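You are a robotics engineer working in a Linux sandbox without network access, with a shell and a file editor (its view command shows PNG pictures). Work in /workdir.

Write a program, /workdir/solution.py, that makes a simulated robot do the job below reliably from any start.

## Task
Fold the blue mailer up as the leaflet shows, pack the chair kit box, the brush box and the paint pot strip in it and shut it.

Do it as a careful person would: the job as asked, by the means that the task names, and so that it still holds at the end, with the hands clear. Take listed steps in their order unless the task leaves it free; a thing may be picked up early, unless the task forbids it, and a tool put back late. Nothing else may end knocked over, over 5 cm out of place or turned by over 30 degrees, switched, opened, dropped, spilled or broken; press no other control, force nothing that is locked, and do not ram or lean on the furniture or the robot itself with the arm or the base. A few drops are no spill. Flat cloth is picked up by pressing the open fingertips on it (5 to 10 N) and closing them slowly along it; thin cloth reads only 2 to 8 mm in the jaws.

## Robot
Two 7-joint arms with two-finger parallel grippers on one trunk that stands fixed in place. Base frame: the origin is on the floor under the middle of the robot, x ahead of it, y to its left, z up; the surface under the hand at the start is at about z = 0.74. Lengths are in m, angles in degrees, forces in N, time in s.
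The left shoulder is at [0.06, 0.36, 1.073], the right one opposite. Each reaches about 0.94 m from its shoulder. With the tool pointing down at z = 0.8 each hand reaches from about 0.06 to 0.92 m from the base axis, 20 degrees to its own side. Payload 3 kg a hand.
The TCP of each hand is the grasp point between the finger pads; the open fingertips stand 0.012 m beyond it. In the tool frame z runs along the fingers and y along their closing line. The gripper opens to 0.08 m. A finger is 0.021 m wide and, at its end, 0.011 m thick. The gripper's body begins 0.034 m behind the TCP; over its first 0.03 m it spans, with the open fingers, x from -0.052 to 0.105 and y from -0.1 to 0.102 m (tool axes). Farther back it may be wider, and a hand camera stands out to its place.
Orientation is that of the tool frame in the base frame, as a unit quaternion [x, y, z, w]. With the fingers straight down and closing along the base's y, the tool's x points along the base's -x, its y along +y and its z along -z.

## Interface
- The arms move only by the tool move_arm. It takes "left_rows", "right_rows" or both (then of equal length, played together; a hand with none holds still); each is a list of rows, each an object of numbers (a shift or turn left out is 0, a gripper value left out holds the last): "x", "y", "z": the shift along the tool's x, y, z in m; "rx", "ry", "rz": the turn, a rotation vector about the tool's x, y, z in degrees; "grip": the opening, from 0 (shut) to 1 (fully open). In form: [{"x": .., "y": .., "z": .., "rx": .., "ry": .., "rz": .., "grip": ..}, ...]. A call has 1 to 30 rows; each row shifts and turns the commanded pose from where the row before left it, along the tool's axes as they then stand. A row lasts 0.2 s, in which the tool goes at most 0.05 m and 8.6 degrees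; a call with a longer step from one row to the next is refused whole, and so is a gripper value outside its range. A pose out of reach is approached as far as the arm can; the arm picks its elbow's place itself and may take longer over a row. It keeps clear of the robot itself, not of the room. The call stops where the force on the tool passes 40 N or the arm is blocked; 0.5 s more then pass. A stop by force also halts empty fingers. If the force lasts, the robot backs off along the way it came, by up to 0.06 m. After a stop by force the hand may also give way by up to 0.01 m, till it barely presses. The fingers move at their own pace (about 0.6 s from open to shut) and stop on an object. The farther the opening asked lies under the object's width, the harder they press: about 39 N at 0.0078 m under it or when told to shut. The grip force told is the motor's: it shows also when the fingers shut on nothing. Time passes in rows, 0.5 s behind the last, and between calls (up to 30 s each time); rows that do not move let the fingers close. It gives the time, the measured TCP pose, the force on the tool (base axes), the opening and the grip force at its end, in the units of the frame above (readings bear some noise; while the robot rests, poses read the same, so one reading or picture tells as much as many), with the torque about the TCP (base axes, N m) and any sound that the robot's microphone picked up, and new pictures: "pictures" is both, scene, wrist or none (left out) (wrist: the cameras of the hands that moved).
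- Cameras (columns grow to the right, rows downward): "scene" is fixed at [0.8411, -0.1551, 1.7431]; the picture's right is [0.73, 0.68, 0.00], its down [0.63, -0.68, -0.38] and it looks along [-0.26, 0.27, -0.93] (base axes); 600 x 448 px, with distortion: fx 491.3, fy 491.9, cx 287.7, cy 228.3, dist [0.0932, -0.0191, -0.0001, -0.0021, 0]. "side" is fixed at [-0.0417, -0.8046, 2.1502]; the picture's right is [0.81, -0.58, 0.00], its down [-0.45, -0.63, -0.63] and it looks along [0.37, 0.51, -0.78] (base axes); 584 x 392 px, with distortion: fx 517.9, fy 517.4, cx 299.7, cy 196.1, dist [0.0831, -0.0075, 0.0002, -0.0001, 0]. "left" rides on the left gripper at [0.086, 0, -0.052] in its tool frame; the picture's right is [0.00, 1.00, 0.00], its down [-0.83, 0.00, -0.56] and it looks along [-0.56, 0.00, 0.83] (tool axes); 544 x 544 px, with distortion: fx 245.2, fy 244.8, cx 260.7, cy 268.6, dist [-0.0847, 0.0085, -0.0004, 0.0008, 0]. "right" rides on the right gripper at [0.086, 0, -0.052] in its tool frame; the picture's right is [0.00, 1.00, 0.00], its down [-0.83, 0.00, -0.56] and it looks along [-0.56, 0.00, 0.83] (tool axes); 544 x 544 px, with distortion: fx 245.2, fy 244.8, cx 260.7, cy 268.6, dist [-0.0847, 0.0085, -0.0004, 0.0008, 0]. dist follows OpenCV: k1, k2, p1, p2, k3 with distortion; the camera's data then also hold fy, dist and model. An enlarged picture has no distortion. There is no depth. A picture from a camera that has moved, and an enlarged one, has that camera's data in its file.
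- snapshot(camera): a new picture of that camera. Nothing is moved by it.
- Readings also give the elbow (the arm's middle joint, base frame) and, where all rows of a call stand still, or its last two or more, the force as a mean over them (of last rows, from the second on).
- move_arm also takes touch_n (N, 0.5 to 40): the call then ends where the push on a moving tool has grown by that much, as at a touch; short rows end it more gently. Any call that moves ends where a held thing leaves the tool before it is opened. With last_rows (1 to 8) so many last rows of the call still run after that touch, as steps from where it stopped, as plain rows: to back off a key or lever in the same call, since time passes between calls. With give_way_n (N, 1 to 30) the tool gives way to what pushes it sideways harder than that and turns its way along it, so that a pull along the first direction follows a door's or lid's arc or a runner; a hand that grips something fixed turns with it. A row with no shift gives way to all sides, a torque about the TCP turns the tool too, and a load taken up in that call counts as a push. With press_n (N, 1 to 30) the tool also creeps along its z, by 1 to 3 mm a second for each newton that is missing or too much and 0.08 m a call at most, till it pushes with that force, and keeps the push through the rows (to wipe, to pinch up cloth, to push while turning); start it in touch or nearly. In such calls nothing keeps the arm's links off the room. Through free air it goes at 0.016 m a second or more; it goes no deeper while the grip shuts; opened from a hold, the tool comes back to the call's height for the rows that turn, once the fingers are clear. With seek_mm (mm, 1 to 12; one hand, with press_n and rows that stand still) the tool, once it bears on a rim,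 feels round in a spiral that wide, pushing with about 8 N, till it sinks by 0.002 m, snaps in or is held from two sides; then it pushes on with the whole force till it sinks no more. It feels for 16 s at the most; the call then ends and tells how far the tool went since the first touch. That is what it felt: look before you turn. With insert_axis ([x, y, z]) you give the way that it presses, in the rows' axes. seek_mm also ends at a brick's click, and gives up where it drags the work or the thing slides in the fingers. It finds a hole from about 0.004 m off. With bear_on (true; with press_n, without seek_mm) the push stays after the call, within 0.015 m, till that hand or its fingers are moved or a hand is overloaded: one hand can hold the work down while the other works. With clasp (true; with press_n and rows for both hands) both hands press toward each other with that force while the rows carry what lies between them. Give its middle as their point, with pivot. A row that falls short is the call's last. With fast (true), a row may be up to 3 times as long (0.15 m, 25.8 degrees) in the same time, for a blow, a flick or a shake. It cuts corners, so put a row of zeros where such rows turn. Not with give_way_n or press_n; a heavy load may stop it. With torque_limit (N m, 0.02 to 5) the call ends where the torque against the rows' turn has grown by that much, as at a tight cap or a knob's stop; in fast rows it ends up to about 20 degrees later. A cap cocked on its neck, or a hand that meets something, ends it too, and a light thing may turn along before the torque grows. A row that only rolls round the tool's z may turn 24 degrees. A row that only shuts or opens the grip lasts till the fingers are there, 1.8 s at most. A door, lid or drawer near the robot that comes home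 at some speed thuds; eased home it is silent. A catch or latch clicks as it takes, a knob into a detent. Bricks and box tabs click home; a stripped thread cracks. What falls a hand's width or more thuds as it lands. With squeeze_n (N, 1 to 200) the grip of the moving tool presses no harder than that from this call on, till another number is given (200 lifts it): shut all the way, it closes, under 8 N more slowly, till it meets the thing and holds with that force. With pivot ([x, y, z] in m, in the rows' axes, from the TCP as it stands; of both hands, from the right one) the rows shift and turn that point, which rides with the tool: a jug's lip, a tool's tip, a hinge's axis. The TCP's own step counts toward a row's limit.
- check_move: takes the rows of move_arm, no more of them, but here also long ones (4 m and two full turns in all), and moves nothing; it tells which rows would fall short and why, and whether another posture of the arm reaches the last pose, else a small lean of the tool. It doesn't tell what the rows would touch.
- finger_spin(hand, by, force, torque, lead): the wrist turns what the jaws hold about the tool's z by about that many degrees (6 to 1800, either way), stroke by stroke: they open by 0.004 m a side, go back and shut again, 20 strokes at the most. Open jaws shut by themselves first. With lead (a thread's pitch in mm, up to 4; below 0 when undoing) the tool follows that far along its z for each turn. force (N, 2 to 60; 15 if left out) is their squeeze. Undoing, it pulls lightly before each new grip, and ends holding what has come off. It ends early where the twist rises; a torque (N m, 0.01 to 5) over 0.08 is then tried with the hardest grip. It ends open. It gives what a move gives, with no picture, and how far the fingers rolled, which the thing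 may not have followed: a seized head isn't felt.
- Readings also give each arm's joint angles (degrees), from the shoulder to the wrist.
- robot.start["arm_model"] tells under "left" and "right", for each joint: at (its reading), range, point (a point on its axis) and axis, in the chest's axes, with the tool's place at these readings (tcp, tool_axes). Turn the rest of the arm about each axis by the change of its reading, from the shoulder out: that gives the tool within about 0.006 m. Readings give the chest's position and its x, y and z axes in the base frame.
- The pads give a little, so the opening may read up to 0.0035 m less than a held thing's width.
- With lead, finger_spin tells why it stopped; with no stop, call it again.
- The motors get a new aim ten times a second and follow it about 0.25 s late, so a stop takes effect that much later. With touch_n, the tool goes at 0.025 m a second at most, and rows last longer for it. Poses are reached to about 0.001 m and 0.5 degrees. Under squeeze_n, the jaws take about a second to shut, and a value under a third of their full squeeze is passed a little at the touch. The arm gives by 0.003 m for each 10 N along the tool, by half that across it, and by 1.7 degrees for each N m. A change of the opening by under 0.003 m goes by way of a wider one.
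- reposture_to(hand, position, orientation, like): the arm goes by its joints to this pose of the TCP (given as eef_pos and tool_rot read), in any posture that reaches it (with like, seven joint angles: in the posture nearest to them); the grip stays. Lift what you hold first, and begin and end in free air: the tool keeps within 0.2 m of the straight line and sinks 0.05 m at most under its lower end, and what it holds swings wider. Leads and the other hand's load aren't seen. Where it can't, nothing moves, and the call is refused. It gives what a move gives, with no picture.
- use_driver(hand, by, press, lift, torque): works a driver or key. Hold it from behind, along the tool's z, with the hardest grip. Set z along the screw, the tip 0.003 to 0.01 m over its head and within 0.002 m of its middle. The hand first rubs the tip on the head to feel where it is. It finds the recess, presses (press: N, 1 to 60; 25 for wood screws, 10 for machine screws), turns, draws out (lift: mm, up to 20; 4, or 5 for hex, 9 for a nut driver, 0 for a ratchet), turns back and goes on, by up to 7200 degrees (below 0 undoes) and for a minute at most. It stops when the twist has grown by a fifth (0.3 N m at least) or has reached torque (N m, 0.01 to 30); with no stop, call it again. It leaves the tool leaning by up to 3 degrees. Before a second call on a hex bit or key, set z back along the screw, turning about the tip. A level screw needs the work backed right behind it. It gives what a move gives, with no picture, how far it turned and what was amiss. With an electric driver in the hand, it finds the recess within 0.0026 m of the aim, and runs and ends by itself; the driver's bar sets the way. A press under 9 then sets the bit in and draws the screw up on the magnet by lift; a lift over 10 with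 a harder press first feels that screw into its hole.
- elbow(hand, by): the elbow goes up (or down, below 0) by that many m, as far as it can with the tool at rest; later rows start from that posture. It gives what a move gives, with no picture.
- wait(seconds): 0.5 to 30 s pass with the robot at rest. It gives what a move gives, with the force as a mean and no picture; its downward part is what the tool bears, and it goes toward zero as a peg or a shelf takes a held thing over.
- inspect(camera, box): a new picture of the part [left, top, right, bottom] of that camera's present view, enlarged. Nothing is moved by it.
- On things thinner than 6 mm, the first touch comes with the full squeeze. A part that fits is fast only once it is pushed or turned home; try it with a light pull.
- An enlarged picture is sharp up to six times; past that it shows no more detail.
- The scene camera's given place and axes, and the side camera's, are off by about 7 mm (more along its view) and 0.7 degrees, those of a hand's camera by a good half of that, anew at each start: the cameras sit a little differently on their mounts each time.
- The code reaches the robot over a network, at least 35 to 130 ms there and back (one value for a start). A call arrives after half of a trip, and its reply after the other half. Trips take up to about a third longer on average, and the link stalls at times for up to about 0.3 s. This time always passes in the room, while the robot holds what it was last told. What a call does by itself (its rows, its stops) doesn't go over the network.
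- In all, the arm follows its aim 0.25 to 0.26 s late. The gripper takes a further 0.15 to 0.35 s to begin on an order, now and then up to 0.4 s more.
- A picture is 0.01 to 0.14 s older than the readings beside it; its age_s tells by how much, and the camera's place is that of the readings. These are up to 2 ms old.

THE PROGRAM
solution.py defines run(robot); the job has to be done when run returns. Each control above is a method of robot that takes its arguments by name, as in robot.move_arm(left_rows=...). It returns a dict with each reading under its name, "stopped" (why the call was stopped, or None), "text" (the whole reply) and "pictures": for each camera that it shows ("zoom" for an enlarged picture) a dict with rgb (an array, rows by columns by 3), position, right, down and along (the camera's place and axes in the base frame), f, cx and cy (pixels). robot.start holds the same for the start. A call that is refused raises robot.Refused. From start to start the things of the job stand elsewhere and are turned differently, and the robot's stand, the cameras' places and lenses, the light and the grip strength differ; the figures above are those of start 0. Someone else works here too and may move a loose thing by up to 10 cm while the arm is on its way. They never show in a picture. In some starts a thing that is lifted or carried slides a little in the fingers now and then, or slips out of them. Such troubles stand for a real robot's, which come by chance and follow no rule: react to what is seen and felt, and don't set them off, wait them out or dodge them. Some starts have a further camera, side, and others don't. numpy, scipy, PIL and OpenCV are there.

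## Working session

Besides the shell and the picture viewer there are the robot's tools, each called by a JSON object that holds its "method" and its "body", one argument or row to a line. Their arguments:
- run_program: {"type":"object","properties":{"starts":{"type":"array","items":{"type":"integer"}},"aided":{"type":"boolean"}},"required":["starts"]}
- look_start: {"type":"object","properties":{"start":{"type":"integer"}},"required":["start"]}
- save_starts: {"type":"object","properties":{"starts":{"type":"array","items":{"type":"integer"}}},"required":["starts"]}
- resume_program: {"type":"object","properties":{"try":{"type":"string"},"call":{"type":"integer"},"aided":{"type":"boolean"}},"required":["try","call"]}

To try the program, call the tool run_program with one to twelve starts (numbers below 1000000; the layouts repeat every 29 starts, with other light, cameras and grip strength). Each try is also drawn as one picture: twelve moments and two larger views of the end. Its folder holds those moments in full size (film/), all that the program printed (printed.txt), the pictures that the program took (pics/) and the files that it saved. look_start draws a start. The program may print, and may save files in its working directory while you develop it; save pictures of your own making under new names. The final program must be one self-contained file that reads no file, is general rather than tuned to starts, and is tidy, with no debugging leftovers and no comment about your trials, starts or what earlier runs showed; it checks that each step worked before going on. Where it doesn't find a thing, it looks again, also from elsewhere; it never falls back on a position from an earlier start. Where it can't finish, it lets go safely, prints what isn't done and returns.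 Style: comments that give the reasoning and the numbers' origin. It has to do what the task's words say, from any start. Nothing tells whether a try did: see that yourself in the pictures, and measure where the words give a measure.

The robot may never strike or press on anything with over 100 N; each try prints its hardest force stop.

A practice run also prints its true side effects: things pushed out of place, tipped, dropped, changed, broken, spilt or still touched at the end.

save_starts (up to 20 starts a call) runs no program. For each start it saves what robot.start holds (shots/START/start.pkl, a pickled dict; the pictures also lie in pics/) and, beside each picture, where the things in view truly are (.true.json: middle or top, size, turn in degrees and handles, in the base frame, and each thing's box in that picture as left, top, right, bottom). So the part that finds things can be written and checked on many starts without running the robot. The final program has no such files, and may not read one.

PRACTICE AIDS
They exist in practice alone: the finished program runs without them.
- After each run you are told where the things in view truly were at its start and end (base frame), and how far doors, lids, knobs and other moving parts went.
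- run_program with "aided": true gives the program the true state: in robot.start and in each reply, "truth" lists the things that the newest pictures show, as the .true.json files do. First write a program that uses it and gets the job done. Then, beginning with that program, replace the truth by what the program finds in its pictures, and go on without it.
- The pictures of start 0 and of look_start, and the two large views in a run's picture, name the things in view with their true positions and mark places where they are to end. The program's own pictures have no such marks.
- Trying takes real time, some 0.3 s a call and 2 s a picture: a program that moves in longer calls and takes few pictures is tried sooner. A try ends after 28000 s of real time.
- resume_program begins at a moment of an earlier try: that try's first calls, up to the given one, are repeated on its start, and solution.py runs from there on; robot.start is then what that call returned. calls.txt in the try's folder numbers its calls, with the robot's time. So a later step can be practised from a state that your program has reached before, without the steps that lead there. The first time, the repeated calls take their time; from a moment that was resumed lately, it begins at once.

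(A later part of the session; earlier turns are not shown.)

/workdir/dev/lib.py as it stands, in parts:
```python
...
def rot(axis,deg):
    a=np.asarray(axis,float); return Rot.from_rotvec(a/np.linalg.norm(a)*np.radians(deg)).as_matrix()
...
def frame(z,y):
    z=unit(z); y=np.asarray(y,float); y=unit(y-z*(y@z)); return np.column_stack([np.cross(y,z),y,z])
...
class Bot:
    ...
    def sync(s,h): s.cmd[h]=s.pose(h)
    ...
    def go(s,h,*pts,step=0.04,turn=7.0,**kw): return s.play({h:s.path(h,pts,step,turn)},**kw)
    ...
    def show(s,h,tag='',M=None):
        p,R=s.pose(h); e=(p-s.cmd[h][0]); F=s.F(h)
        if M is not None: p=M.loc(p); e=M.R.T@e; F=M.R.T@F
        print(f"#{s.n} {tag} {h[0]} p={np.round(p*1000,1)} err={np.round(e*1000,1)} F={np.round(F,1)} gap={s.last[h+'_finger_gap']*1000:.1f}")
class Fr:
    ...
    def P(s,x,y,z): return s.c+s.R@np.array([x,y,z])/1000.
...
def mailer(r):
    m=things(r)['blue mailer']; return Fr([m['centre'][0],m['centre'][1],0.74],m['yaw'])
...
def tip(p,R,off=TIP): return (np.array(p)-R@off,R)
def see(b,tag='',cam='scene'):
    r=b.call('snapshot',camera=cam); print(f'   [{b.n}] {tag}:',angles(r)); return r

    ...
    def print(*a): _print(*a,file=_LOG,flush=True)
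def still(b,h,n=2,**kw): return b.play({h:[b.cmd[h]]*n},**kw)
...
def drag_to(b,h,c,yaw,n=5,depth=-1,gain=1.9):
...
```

```bash
cd /workdir; ls; ls dev runs; cat dev/lib.py; cat dev/e12.py
```

```text
dev
pics
runs
shots
solution.py
start0
tmp
dev:
e1.py
e10.py
e11.py
e12.py
e2.py
e3.py
e4.py
e5.py
e6.py
e7.py
e8.py
e9.py
layouts.py
lg
lib.py
mk.sh
ortho.py

runs:
003_start25
004_start25
005_start25
006_start25
007_start25
008_start25
009_start25
010_start25
011_start25
012_start25
013_start25
014_start25
015_start25
016_start25
017_start25
018_start25
019_start25
020_start25
021_start25
022_start25
023_start25
024_start25
import numpy as np, cv2, json, pickle
from scipy.spatial.transform import Rotation as Rot
np.set_printoptions(precision=4, suppress=True, linewidth=160)
X,Y,Z=np.eye(3)
def rot(axis,deg):
    a=np.asarray(axis,float); return Rot.from_rotvec(a/np.linalg.norm(a)*np.radians(deg)).as_matrix()
def unit(v):
    v=np.asarray(v,float); return v/np.linalg.norm(v)
def frame(z,y):
    z=unit(z); y=np.asarray(y,float); y=unit(y-z*(y@z)); return np.column_stack([np.cross(y,z),y,z])
DOWN=frame(-Z,Y)
class Bot:
    def __init__(s,robot):
        s.r=robot; s.last=robot.start; s.n=0
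        s.cmd={}; s.grip={}
        for h in('left','right'):
            s.sync(h); s.grip[h]=float(np.clip(s.last[h+'_finger_gap']/0.08,0,1))
    def pose(s,h): return np.array(s.last[h+'_eef_pos']),Rot.from_quat(s.last[h+'_tool_rot']).as_matrix()
    def sync(s,h): s.cmd[h]=s.pose(h)
    def F(s,h): return np.array(s.last[h+'_contact_force'])
    def line(s,a,b,step=0.04,turn=7.0,n=None):
        (p0,R0),(p1,R1)=a,b
        w=Rot.from_matrix(R0.T@R1).as_rotvec()
        if n is None: n=max(1,int(np.ceil(max(np.linalg.norm(p1-p0)/step,np.degrees(np.linalg.norm(w))/turn))))
        return [(p0+(p1-p0)*k/n,R0@Rot.from_rotvec(w*k/n).as_matrix()) for k in range(1,n+1)]
    def rows(s,h,poses):
        p,R=s.cmd[h]; out=[]
        for q in poses:
            d=R.T@(q[0]-p); w=np.degrees(Rot.from_matrix(R.T@q[1]).as_rotvec())
            row=dict(x=float(d[0]),y=float(d[1]),z=float(d[2]),rx=float(w[0]),ry=float(w[1]),rz=float(w[2]))
            if len(q)>2 and q[2] is not None: row['grip']=float(q[2])
            out.append(row); p,R=q[0],q[1]
        return out
    def play(s,paths,**kw):
        n=max(len(v) for v in paths.values())
        paths={h:list(v)+[v[-1][:2]]*(n-len(v)) for h,v in paths.items()}
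        pics=kw.pop('pictures',None)
        for i in range(0,n,30):
            a={h+'_rows':s.rows(h,v[i:i+30]) for h,v in paths.items()}
            if pics and i+30>=n: a['pictures']=pics
            s.last=s.r.move_arm(**a,**kw); s.n+=1
            if s.last['stopped']:
                print('  stopped:',s.last['stopped'][:75])
                for h in paths: s.sync(h)
                if 'passed its limit' in s.last['stopped']: raise RuntimeError('force stop')
                return s.last
            for h,v in paths.items():
                s.cmd[h]=v[i:i+30][-1][:2]
                if np.linalg.norm(s.pose(h)[0]-s.cmd[h][0])>0.012:
                    print('  SHORT',h,s.pose(h)[0]-s.cmd[h][0],extra(s.last)); s.sync(h); return s.last
            if extra(s.last): print('  ',extra(s.last))
        return s.last
    def path(s,h,pts,step=0.04,turn=7.0):
        a=s.cmd[h]; out=[]
        for b in pts:
            b2=(np.array(b[0],float),b[1]); seg=s.line(a,b2,step,turn)
            if len(b)>2: seg[0]=seg[0]+(b[2],)
            out+=seg; a=b2
        return out
    def go(s,h,*pts,step=0.04,turn=7.0,**kw): return s.play({h:s.path(h,pts,step,turn)},**kw)
    def setgrip(s,h,g,**kw): return s.play({h:[s.cmd[h]+(g,)]},**kw)
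    def call(s,name,**kw):
        r=getattr(s.r,name)(**kw); s.n+=1
        if 'left_eef_pos' in r: s.last=r
        return r
    def show(s,h,tag='',M=None):
        p,R=s.pose(h); e=(p-s.cmd[h][0]); F=s.F(h)
        if M is not None: p=M.loc(p); e=M.R.T@e; F=M.R.T@F
        print(f"#{s.n} {tag} {h[0]} p={np.round(p*1000,1)} err={np.round(e*1000,1)} F={np.round(F,1)} gap={s.last[h+'_finger_gap']*1000:.1f}")
class Fr:
    def __init__(s,c,yaw): s.c=np.array(c,float); s.yaw=yaw; s.R=rot(Z,yaw)
    def P(s,x,y,z): return s.c+s.R@np.array([x,y,z])/1000.
    def loc(s,p): return s.R.T@(np.array(p)-s.c)
    def T(s,z,y): return s.R@frame(z,y)
def things(r):
    t=r.get('truth',[])
    if isinstance(t,dict): t=t.get('things',t)
    return {x['name']:x for x in t}
def angles(r):
    t=things(r)
    o=' '.join(''.join(w[0] for w in n.split()[2:]).upper()+f"={x['now']:.0f}" for n,x in sorted(t.items()) if 'now' in x)
    if 'blue mailer' in t: m=t['blue mailer']; o+=f" | {m['centre']} yaw {m['yaw']} tilt {m['tilt']}"
    return o
def mailer(r):
    m=things(r)['blue mailer']; return Fr([m['centre'][0],m['centre'][1],0.74],m['yaw'])
def project(pic,P):
    P=np.asarray(P,float)-pic['position']; z=P@pic['along']; x=P@pic['right']/z; y=P@pic['down']/z
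    if 'dist' in pic:
        k1,k2,p1,p2,k3=pic['dist']; r2=x*x+y*y; k=1+r2*(k1+r2*(k2+r2*k3))
        x,y=x*k+2*p1*x*y+p2*(r2+2*x*x),y*k+p1*(r2+2*y*y)+2*p2*x*y
    return np.stack([pic['cx']+pic['f']*x,pic['cy']+pic.get('fy',pic['f'])*y],-1)
CAM=np.array([0.086,0,-0.052]); CAM_ALONG=unit([-0.563,0,0.8264])
def cam_pose(eye,target,right):
    """tool pose that puts the hand camera at eye, looking at target"""
    a=unit(np.array(target)-eye); R=frame(a,right)@frame(CAM_ALONG,Y).T
    return np.array(eye)-R@CAM,R

TIP=np.array([0,0,0.012])
def tip(p,R,off=TIP): return (np.array(p)-R@off,R)
def see(b,tag='',cam='scene'):
    r=b.call('snapshot',camera=cam); print(f'   [{b.n}] {tag}:',angles(r)); return r

def extra(r):
    return ' | '.join(l for l in r['text'].split('\n') if not l.startswith(('time','left_','right_','chest','left joints allow','right joints allow','stops so far')))
def lean(M,az,t):
    """tool frame whose body leans by t degrees toward azimuth az (mailer frame), camera on the upper side"""
    d=np.array([np.cos(np.radians(az)),np.sin(np.radians(az)),0]); t=np.radians(t)
    z=-Z*np.cos(t)-d*np.sin(t); x=-d*np.cos(t)+Z*np.sin(t)
    return M.R@np.column_stack([x,np.cross(z,x),z])
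_LOG=open('log.txt','w') if __name__!='lib' else None
if _LOG:
    _print=print
    def print(*a): _print(*a,file=_LOG,flush=True)
def still(b,h,n=2,**kw): return b.play({h:[b.cmd[h]]*n},**kw)
def bear(b,h,n=15,rows=8):
    R=b.cmd[h][1]
    r=b.play({h:[b.cmd[h]]*rows},press_n=n,bear_on=True,insert_axis=[float(v) for v in R.T@(-Z)]); b.sync(h); return r

def ang(r,n): return things(r).get('blue mailer '+n,{'now':np.nan})['now']
def drag_to(b,h,c,yaw,n=5,depth=-1,gain=1.9):
    for k in range(n):
        M=mailer(see(b,'drag'))
        d=np.array(c)-M.c[:2]; da=(yaw-M.yaw+180)%360-180
        if np.linalg.norm(d)<0.005 and abs(da)<4: return M
        R0=M.R@frame(-Z,-Y); R1=rot(Z,da*gain)@R0
        d=d*gain; d*=min(1,0.08/np.linalg.norm(d)); s=M.P(0,0,depth)-np.append(d,0)/4*0
        b.go(h,tip(s+0.04*Z,R0)+(1,)); b.go(h,tip(s+0.009*Z,R0),step=0.02); b.go(h,tip(s,R0),step=0.003)
        q=s+np.append(d,0)
        b.go(h,tip(q,R1),step=0.01,turn=3); b.go(h,tip(q+0.03*Z,R1),tip(q+(0.03,-0.15,0.08),R1))
    return mailer(see(b))
def run(robot):
    b=Bot(robot); M=mailer(robot.start); h='right'
    b.go('left',((0.5,0.45,1.05),DOWN))
    M=drag_to(b,h,(0.505,0.07),-90)
    RL=lean(M,110,30)
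    b.go('left',tip(M.P(-40,25,120),RL)+(0,)); b.go('left',tip(M.P(-40,25,16),RL),step=0.02); bear(b,'left',25)
    h='right'
    def Rt(t): return M.R@rot(X,-t)@frame(-Z,-Y)
    def at(th,rad,a=None):
        t=np.radians(th); return (M.P(72,-51.5-rad*np.cos(t),1.5+rad*np.sin(t)),Rt((th if a is None else a)-90))
    p,R=at(-8,54,35)
    b.go(h,(p+np.array([-0.03,0,0.09]),R,0.9),(p+np.array([-0.03,0,0.0]),R),step=0.02); b.go(h,(p,R),step=0.01)
    b.go(h,at(20,54,35),step=0.005)
    b.play({h:[(q[0],q[1],0.9*(1-k/11)) for k,q in enumerate(b.line(b.cmd[h],at(40,54),n=12))]}); still(b,h,3); b.show(h,'pinch',M); r=see(b)
    p,R=b.cmd['left']; b.go('left',(p+0.1*Z,R),((0.55,0.35,0.95),DOWN))
    b.play({h:[at(u,54) for u in np.arange(45,86,5)]}); b.show(h,'up',M); M=mailer(see(b))
    h='left'; W=rot(X,-85)
    def ear(ps,up=0):
        Q=rot(X,5)@rot(Z,-ps); c=np.array([-85,-51.5,1.5])+Q@np.array([-26,0,50+up])
        return (M.P(*c),M.R@Q@rot(Y,-10)@frame(-Z,Y))
    b.go(h,ear(0,50)+(0.6,)); b.go(h,ear(0),step=0.01); b.setgrip(h,0)
    a=0
    for t in (-30,-70,0,45,90,125,50,0,-45,90):
        b.play({h:[ear(u) for u in np.linspace(a,t,int(abs(t-a)/6)+2)[1:]]}); still(b,h,8)
        T=np.array(b.last[h+'_torque'])+np.cross(b.pose(h)[0]-M.P(-85,-51.5,1.5),b.F(h))
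        r=b.call('snapshot',camera='scene'); held=ang(r,'left front ear')
        a=t-30*np.sign(t-a) if abs(t-a)>35 else t
        g=np.linspace(0.1,1,10); b.play({h:[ear(u)+(k,) for u,k in zip(np.linspace(t,a,10),g)]}); still(b,h,2)
        r=b.call('snapshot',camera='scene'); f=ang(r,'left front ear'); print(t,'held',held,'Tz',round(T[2],3),'free',f,'wall',ang(r,'front wall'),things(r)['blue mailer']['yaw'])
        if np.isnan(f): f=a
        b.play({h:[ear(u) for u in np.linspace(a,f,int(abs(f-a)/6)+2)[1:]]}); a=f; b.setgrip(h,0)
```

View /workdir/start0/pics/000_scene.png

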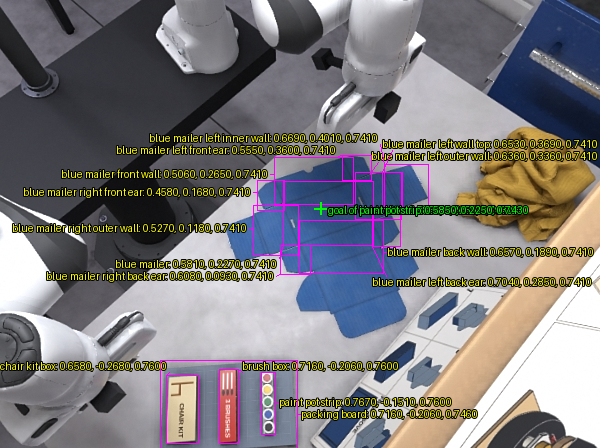

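```bash
cd /workdir; ls shots/0 shots/0/pics tmp | head -70; python3 - <<'E'
import json,glob,pickle
for s in range(29):
    T={}
    for f in glob.glob(f'shots/{s}/pics/*.true.json'):
        d=json.load(open(f)); d=d.get('things',d) if isinstance(d,dict) else d
        for x in d: T[x['name']]=x
    m=T.get('blue mailer'); b=T.get('packing board')
    print(s,m['centre'][:2],m['yaw'],m.get('size'),b and b['centre'][:2],b and b['yaw'],'side' in pickle.load(open(f'shots/{s}/start.pkl','rb'))['pictures'])
    if s==0:
        for k in ('blue mailer','blue mailer lid','blue mailer left wing','brush box'): print(T.get(k))
        print(list(T))
E
```

```text
shots/0:
pics
start.pkl

shots/0/pics:
000_left.json
000_left.png
000_left.true.json
000_right.json
000_right.png
000_right.true.json
000_scene.json
000_scene.png
000_scene.true.json
000_side.json
000_side.png
000_side.true.json

tmp:
a.png
b.png
ortho_raw.png
sc0.png
sc1.png
sc2.png
sc3.png
0 [0.581, 0.227] -117.0 [0.176, 0.103, 0.003] [0.716, -0.206] -43.0 True
{'name': 'blue mailer', 'centre': [0.581, 0.227, 0.741], 'size': [0.176, 0.103, 0.003], 'yaw': -117.0, 'tilt': 0, 'foot_top_z': [0.74, 0.743], 'box': [154, 114, 293, 236]}
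None
None
{'name': 'brush box', 'centre': [0.716, -0.206, 0.76], 'size': [0.125, 0.032, 0.016], 'yaw': -43.0, 'tilt': 0, 'foot_top_z': [0.752, 0.768], 'box': [-13, 236, 20, 291]}
['blue mailer', 'chair kit box', 'blue mailer inside', 'brush box', 'paint pot strip', 'packing board', 'blue mailer left outer wall', 'blue mailer front wall', 'blue mailer left front ear', 'blue mailer left wall top', 'blue mailer back wall', 'blue mailer left back ear', 'blue mailer left inner wall', 'blue mailer right front ear', 'blue mailer right outer wall', 'blue mailer right back ear']
1 [0.521, 0.128] -21.0 [0.176, 0.103, 0.003] [0.531, -0.181] -99.0 True
2 [0.526, 0.245] -48.0 [0.176, 0.103, 0.003] [0.657, -0.234] 55.0 True
3 [0.542, 0.123] -75.0 [0.176, 0.103, 0.003] [0.681, -0.275] 94.0 True
4 [0.549, 0.13] -97.0 [0.176, 0.103, 0.003] [0.706, -0.213] 155.0 True
5 [0.578, 0.139] -59.0 [0.176, 0.103, 0.003] None None True
6 [0.583, 0.299] -120.0 [0.176, 0.103, 0.003] [0.554, -0.032] 86.0 True
7 [0.52, 0.065] -54.0 [0.176, 0.103, 0.003] [0.664, -0.311] -150.0 True
8 [0.461, 0.179] -105.0 [0.176, 0.103, 0.003] [0.514, -0.212] 142.0 True
9 [0.628, 0.235] -99.0 [0.176, 0.103, 0.003] [0.653, -0.123] -105.0 True
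10 [0.528, 0.199] -50.0 [0.176, 0.103, 0.003] [0.614, -0.126] -112.0 True
11 [0.726, 0.341] 142.0 [0.176, 0.103, 0.003] [0.675, -0.149] -171.0 True
12 [0.711, 0.182] 57.0 [0.176, 0.103, 0.003] None None True
13 [0.499, 0.171] -71.0 [0.176, 0.103, 0.003] [0.662, -0.269] 178.0 True
14 [0.608, 0.362] -113.0 [0.176, 0.103, 0.003] [0.688, -0.101] -16.0 True
15 [0.586, 0.059] -72.0 [0.176, 0.103, 0.003] None None True
16 [0.524, 0.085] -100.0 [0.176, 0.103, 0.003] [0.628, -0.331] 108.0 True
17 [0.55, 0.222] -131.0 [0.176, 0.103, 0.003] [0.515, -0.132] 120.0 True
18 [0.619, 0.184] -20.0 [0.176, 0.103, 0.003] None None True
19 [0.53, 0.23] -94.0 [0.176, 0.103, 0.003] None None True
20 [0.672, 0.232] 160.0 [0.176, 0.103, 0.003] [0.754, -0.141] -92.0 True
21 [0.45, 0.166] -84.0 [0.176, 0.103, 0.003] [0.551, -0.233] 173.0 True
22 [0.531, 0.167] -99.0 [0.176, 0.103, 0.003] None None True
23 [0.553, 0.151] -60.0 [0.176, 0.103, 0.003] None None True
24 [0.649, 0.098] 44.0 [0.176, 0.103, 0.003] [0.611, -0.319] -9.0 True
25 [0.596, 0.073] -99.0 [0.176, 0.103, 0.003] None None True
26 [0.544, 0.089] -100.0 [0.176, 0.103, 0.003] [0.64, -0.265] 44.0 True
27 [0.776, 0.199] 72.0 [0.176, 0.103, 0.003] [0.774, -0.217] -119.0 True
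28 [0.635, 0.223] -73.0 [0.176, 0.103, 0.003] [0.651, -0.163] -128.0 True
```

```bash
cd /workdir; cat dev/ortho.py dev/layouts.py dev/lg dev/mk.sh; cat dev/e9.py
```

```text
import sys; sys.path.insert(0,'/workdir/dev')
from lib import *
from PIL import Image
pics=pickle.load(open('runs/004_start25/geo.pkl','rb'))
M=Fr([0.596,0.073,0.74],-99)
S=3.6
xs=np.arange(-245,245,1/S); ys=np.arange(300,-135,-1/S)
xx,yy=np.meshgrid(xs,ys); P=M.c+np.stack([xx,yy,xx*0+3],-1)@M.R.T/1000
out=np.zeros(xx.shape+(3,),np.uint8)
for pic in pics[8:9]+pics[9:]+pics[1:8]:
    uv=project(pic,P).astype(np.float32); h,w=pic['rgb'].shape[:2]
    ok=(uv[...,0]>1)&(uv[...,0]<w-2)&(uv[...,1]>1)&(uv[...,1]<h-2)
    im=cv2.remap(pic['rgb'],uv[...,0],uv[...,1],cv2.INTER_CUBIC); out[ok]=im[ok]
Image.fromarray(out).save('tmp/ortho_raw.png')
for v in range(-240,300,20):
    cv2.line(out,(int((v+245)*S),0),(int((v+245)*S),15),(255,0,0),1); cv2.putText(out,str(v),(int((v+245)*S)-10,28),0,0.4,(255,0,0))
    cv2.line(out,(0,int((300-v)*S)),(15,int((300-v)*S)),(255,0,0),1); cv2.putText(out,str(v),(18,int((300-v)*S)+4),0,0.4,(255,0,0))
Image.fromarray(out).save('tmp/a.png')
hp=pickle.load(open('runs/004_start25/hand.pkl','rb'))
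W=Image.new('RGB',(544*3,544*2))
for i,(p,_) in enumerate(hp): W.paste(Image.fromarray(p['rgb']),((i//2)*544,(i%2)*544))
W.save('tmp/b.png')
import sys; sys.path.insert(0,'dev')
from lib import *
ims=[]
xs=np.arange(1.15,0.15,-0.004); ys=np.arange(0.7,-0.6,-0.004)
G=np.stack([*np.meshgrid(xs,ys,indexing='ij'),np.full((len(xs),len(ys)),0.74)],-1)
for k in range(29):
    s=pickle.load(open(f'shots/{k}/start.pkl','rb')); o=[]
    for c in ('scene','side'):
        p=s['pictures'][c]; uv=project(p,G).astype(np.float32); o.append(cv2.remap(p['rgb'],uv[...,0],uv[...,1],cv2.INTER_LINEAR))
    im=np.where((o[1].sum(-1)==0)[...,None],o[0],o[1]).copy()
    for x in (0.3,0.4,0.5,0.8): cv2.line(im,(0,int((1.15-x)/0.004)),(12,int((1.15-x)/0.004)),(255,0,0))
    cv2.line(im,(175,240),(175,250),(255,0,0))
    cv2.putText(im,str(k),(3,15),0,0.55,(255,255,0),2); ims.append(im)
ims.append(ims[0]*0)
cv2.imwrite('tmp/a.png',np.vstack([np.hstack(ims[i:i+5]) for i in range(0,30,5)])[...,::-1])
#!/bin/bash
d=$(ls -d /workdir/runs/* | tail -${1:-1} | head -1); echo $d; sed -E 's/ [A-Z]+=-?0\b//g' $d/log.txt | cut -c1-${2:-200}
#!/bin/bash
cat /workdir/dev/lib.py "$@" > /workdir/solution.py
def run(robot):
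    b=Bot(robot); M=mailer(robot.start); h='right'
    b.go('left',((0.5,0.45,1.05),DOWN))
    M=drag_to(b,h,(0.515,0.05),-90); x=45
    RL=lean(M,150,25)
    b.go('left',tip(M.P(-50,10,80),RL)+(0,)); b.go('left',tip(M.P(-50,10,12),RL),step=0.02); bear(b,'left',15); b.show('left','pin',M)
    def Rt(t): return M.R@rot(X,-t)@frame(-Z,-Y)
    def at(th,rad,a=None):
        t=np.radians(th); return (M.P(x,-51.5-rad*np.cos(t),1.5+rad*np.sin(t)),Rt((th if a is None else a)-90))
    p,R=at(0,56,35)
    b.go(h,(p+np.array([-0.03,0,0.08]),R,0.7),(p+np.array([-0.03,0,0.0]),R),step=0.02); b.go(h,(p,R),step=0.01); b.show(h,'round',M); see(b)
    b.go(h,at(20,56,35),step=0.005); b.show(h,'20',M); see(b)
    b.play({h:[(q[0],q[1],0.7*(1-k/11)) for k,q in enumerate(b.line(b.cmd[h],at(40,56),n=12))]},squeeze_n=30); still(b,h,3); b.show(h,'pinch',M); r=see(b)
    if b.last[h+'_finger_gap']<0.001: return
    p,R=b.cmd['left']; b.go('left',(p+0.05*Z,R),((0.6,0.45,1.0),DOWN))
    a=40
    for target in (60,90,110,120,130):
        for t in np.arange(a+10,target+1,10):
            b.go(h,at(t,56),turn=4); still(b,h,10); T=np.array(b.last[h+'_torque'])+np.cross(b.pose(h)[0]-M.P(0,-51.5,1.5),b.F(h)); b.show(h,f'to {t} T={np.round(M.R.T@T,2)}',M)
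        see(b,'held')
        b.setgrip(h,1); p,R=b.cmd[h]; b.go(h,(p-0.04*R[:,2],R)); r=see(b,'free')
        b.call('wait',seconds=10); r=see(b,'10 s')
        if target==130: break
        M=mailer(r); th=ang(r,'front wall'); a=max(th,45)
        if not th>10: return
        p,R=at(th,58,a)
        b.go(h,(p-0.04*R[:,2],R,0.5),step=0.02); b.go(h,(p,R),step=0.01)
        b.play({h:[(q[0],q[1],0) for q in b.line(b.cmd[h],at(a,56),n=4)]}); still(b,h,3); b.show(h,'pinch',M)
        a=10*(a//10)
    b.call('wait',seconds=30); r=see(b,'40 s')
```

```bash
cd /workdir; python3 dev/ortho.py; python3 dev/layouts.py; python3 -c "
from PIL import Image
im=Image.open('tmp/ortho_raw.png'); print(im.size); im.crop((600,0,1764,1566)).resize((873,1174)).save('tmp/b.png')"
```

```text
(1764, 1566)
```

View /workdir/tmp/b.png

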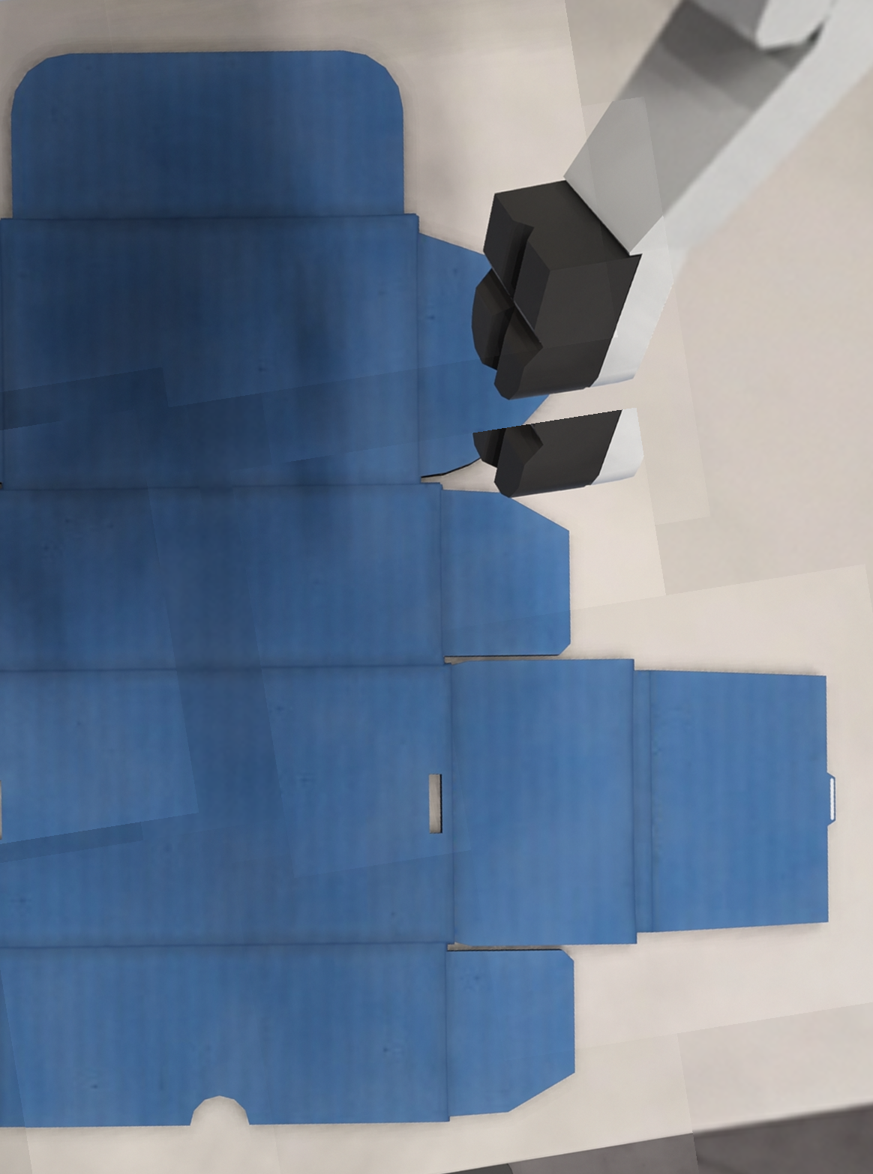

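View /workdir/tmp/a.png

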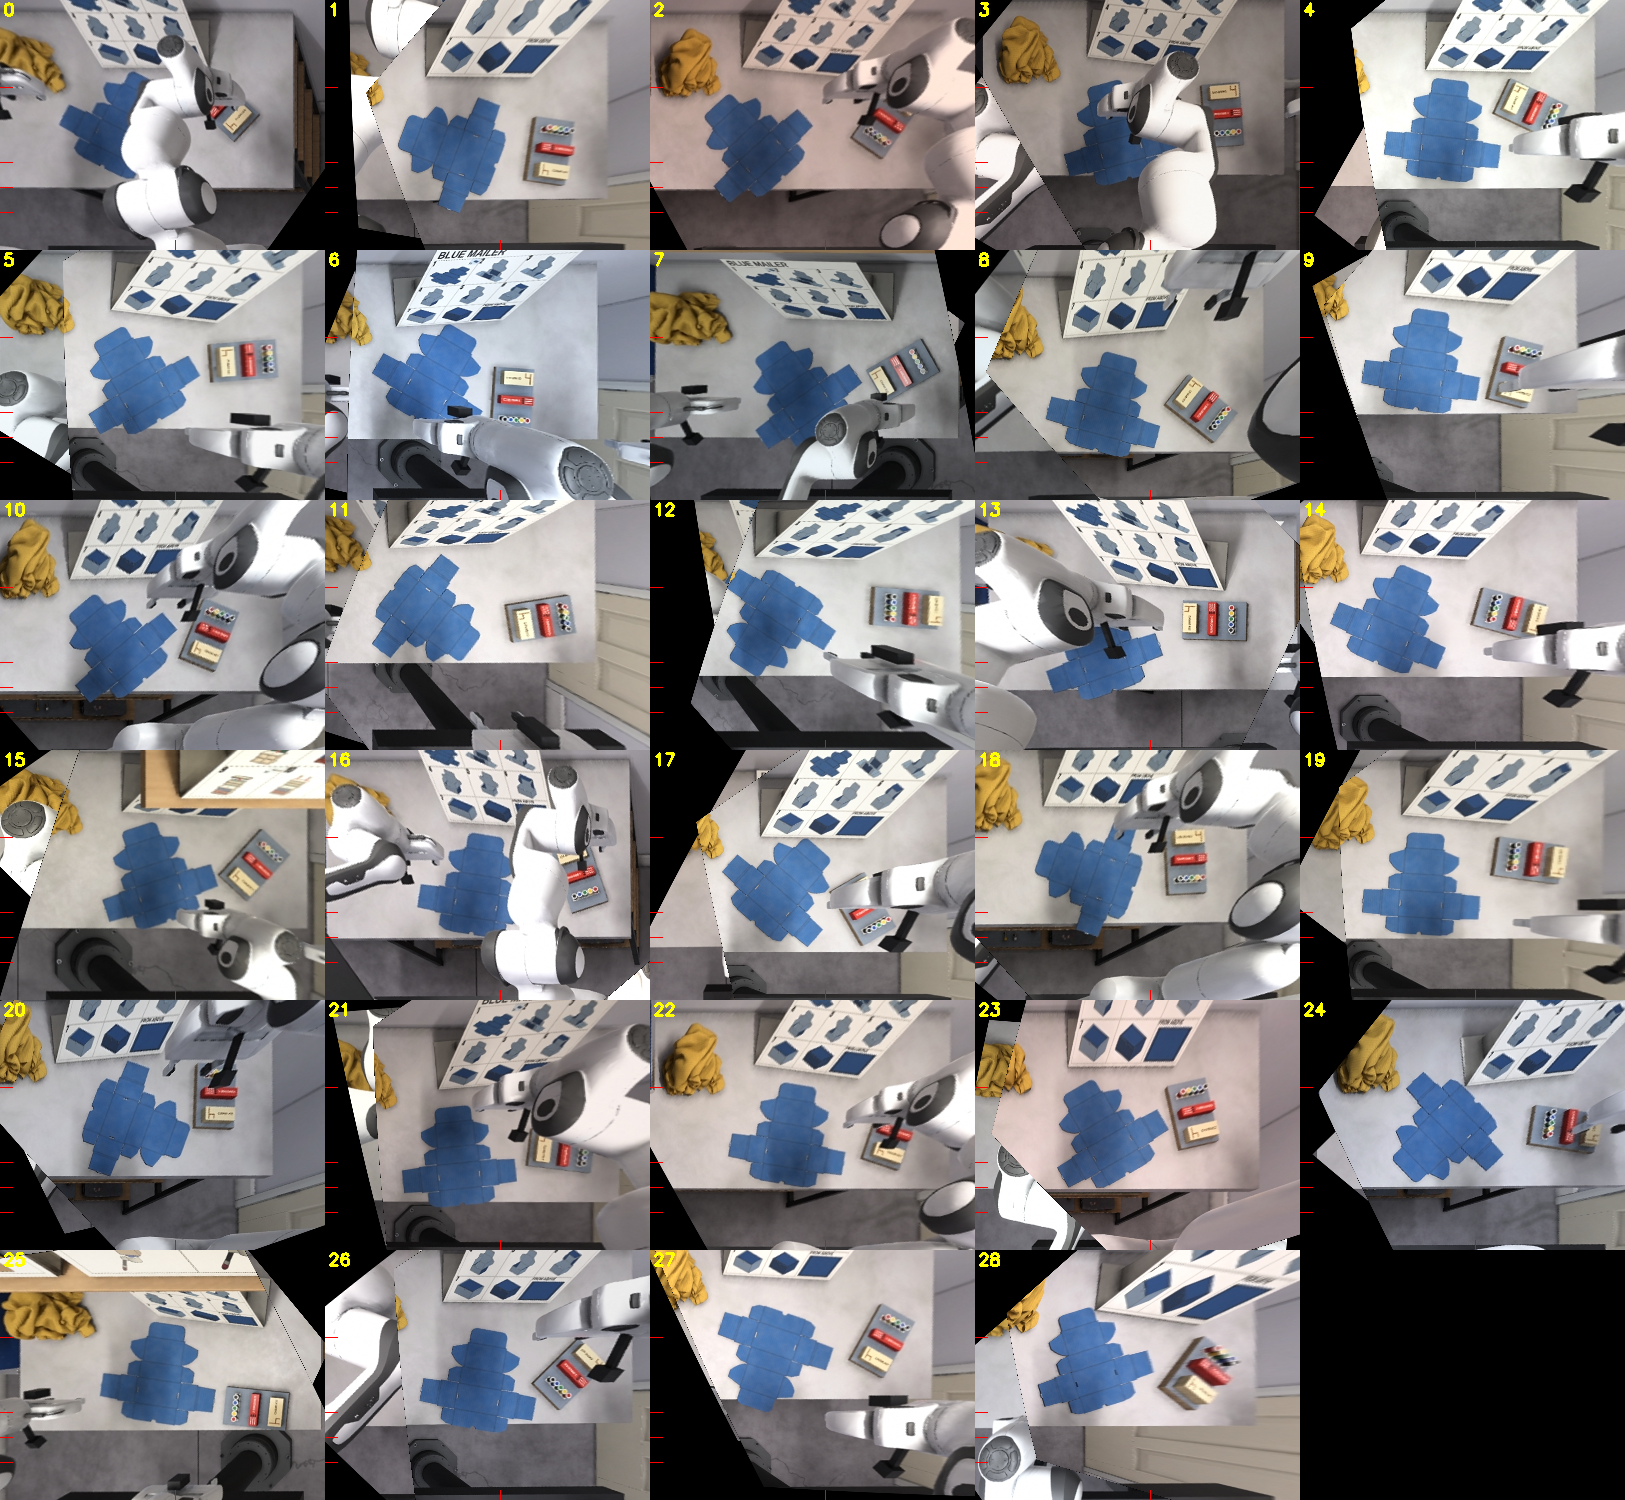

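```bash
cd /workdir; python3 - <<'E'
import cv2,numpy as np
im=cv2.imread('tmp/ortho_raw.png').astype(int); S=3.6
m=((im[...,0]-im[...,2])>25).astype(np.uint8)
c=max(cv2.findContours(m,cv2.RETR_EXTERNAL,cv2.CHAIN_APPROX_NONE)[0],key=len)
p=cv2.approxPolyDP(c,1.6,True)[:,0]/S; p=np.stack([p[:,0]-245,300-p[:,1]],1)
print([tuple(np.round(q,1).tolist()) for q in p if q[0]<0 and q[1]>100])
import pickle
s=pickle.load(open('shots/25/start.pkl','rb')); print(s.keys()); print(s['arm_model']['right']); print(s['text'][:1500])
E
ls runs/024_start25 runs/020_start25; sed -n 1,12p runs/020_start25/printed.txt | cut -c1-400
```

```text
[(-47.8, 280.3), (-56.4, 279.4), (-61.1, 278.3), (-67.5, 273.9), (-72.8, 266.1), (-74.2, 258.3), (-73.6, 219.4), (-78.1, 218.9), (-78.9, 218.1), (-78.9, 212.2), (-135.0, 191.1), (-135.8, 188.6), (-135.3, 163.1), (-125.6, 150.3), (-115.8, 140.0), (-105.6, 131.1), (-96.4, 125.8), (-86.7, 122.5), (-78.1, 121.7), (-77.5, 121.1), (-78.1, 118.9), (-84.2, 118.9), (-85.6, 117.8), (-85.8, 116.1), (-107.5, 114.4), (-127.8, 102.2)]
dict_keys(['stopped', 'text', 'time', 'left_eef_pos', 'left_tool_rot', 'left_contact_force', 'left_torque', 'left_finger_gap', 'left_grasp_force', 'left_joint angles', 'left_elbow', 'right_eef_pos', 'right_tool_rot', 'right_contact_force', 'right_torque', 'right_finger_gap', 'right_grasp_force', 'right_joint angles', 'right_elbow', 'chest position', 'chest axes', 'pictures', 'arm_model'])
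{'at': [3.78, -31.12, 4.59, 148.06, 2.66, 63.0, 6.5], 'range': [[-164.0, 164.0], [-99.0, 99.0], [-164.0, 164.0], [6.0, 174.0], [-164.0, 164.0], [-33.0, 179.0], [-209.0, 119.0]], 'point': [[0.06, -0.36, 0.0], [0.06, -0.36, 0.0], [-0.103, -0.3708, 0.2705], [-0.0331, -0.3595, 0.313], [0.3435, -0.3127, 0.2121], [0.3435, -0.3127, 0.2121], [0.431, -0.3028, 0.1051]], 'axis': [[0.0, 0.0, 1.0], [-0.0659, 0.9978, 0.0], [-0.5157, -0.034, 0.8561], [-0.1341, 0.9901, -0.0414], [0.8853, 0.1009, -0.454], [-0.1132, 0.9936, 0.0], [0.0, 0.0, -1.0]], 'slides': [False, False, False, False, False, False, False], 'tcp': [0.431, -0.3028, 0.0051], 'tool_axes': [[-1.0, -0.0001, 0.0], [-0.0001, 1.0, 0.0], [0.0, 0.0, -1.0]]}
time: 0.0
left_eef_pos: [0.6415, 0.1392, 1.0159]
left_tool_rot: [0.0, 1.0, 0.0, 0.0]
left_contact_force: [0.6, -0.5, -0.1]
left_torque: [0.04, -0.01, 0.02]
left_finger_gap: 0.0801
left_grasp_force: 0.1
left_joint angles: [15.6, 15.6, 5.6, 106.2, -1.8, 58.2, 21.9]
left_elbow: [0.2143, 0.3087, 1.3543]
right_eef_pos: [0.4311, -0.3027, 1.0779]
right_tool_rot: [0.0, 1.0, 0.0, 0.0]
right_contact_force: [0.3, 0.0, -0.3]
right_torque: [0.02, 0.01, 0.03]
right_finger_gap: 0.0799
right_grasp_force: 0.1
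right_joint angles: [3.8, -31.1, 4.6, 148.1, 2.7, 63.0, 6.5]
right_elbow: [-0.0348, -0.3582, 1.3876]
chest position: [-0.0, -0.0002, 1.073]
chest axes: [[1.0, 0.0, 0.0], [0.0, 1.0, 0.0], [0.0, 0.0, 1.0]]
runs/020_start25:
calls.txt
film
film.png
log.txt
pics
printed.txt
solution.py

runs/024_start25:
calls.txt
film
film.png
log.txt
pics
printed.txt
solution.py
```

```bash
cd /workdir; python3 - <<'E'
s=open('dev/lib.py').read()
i=s.index('def drag_to')
s=s[:i]+'''def drag_to(b,h,c,yaw,n=6,N=5,gain=1.9):
    for k in range(n):
        M=mailer(see(b,'drag'))
        d=np.array(c)-M.c[:2]; da=(yaw-M.yaw+180)%360-180
        if np.linalg.norm(d)<0.005 and abs(da)<4: return M
        R0=M.R@frame(-Z,-Y); R1=rot(Z,da*gain)@R0
        d=d*gain; d*=min(1,0.08/np.linalg.norm(d)); s=M.P(0,0,7)
        b.go(h,tip(s+0.04*Z,R0)+(1,)); b.go(h,tip(s,R0),step=0.02); still(b,h,6,press_n=N); b.sync(h); b.show(h,'down',M)
        p=b.cmd[h][0]; q=p+np.append(d,0)
        b.go(h,(q,R1),step=0.008,turn=3,press_n=N); b.sync(h); b.show(h,'dragged',M); q=b.cmd[h][0]; b.go(h,(q+0.03*Z,R1),(q+(0.03,-0.15,0.08),R1))
    return mailer(see(b))
'''
open('dev/lib.py','w').write(s)
E
dev/mk.sh dev/e12.py
```

```text
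(no output)
```

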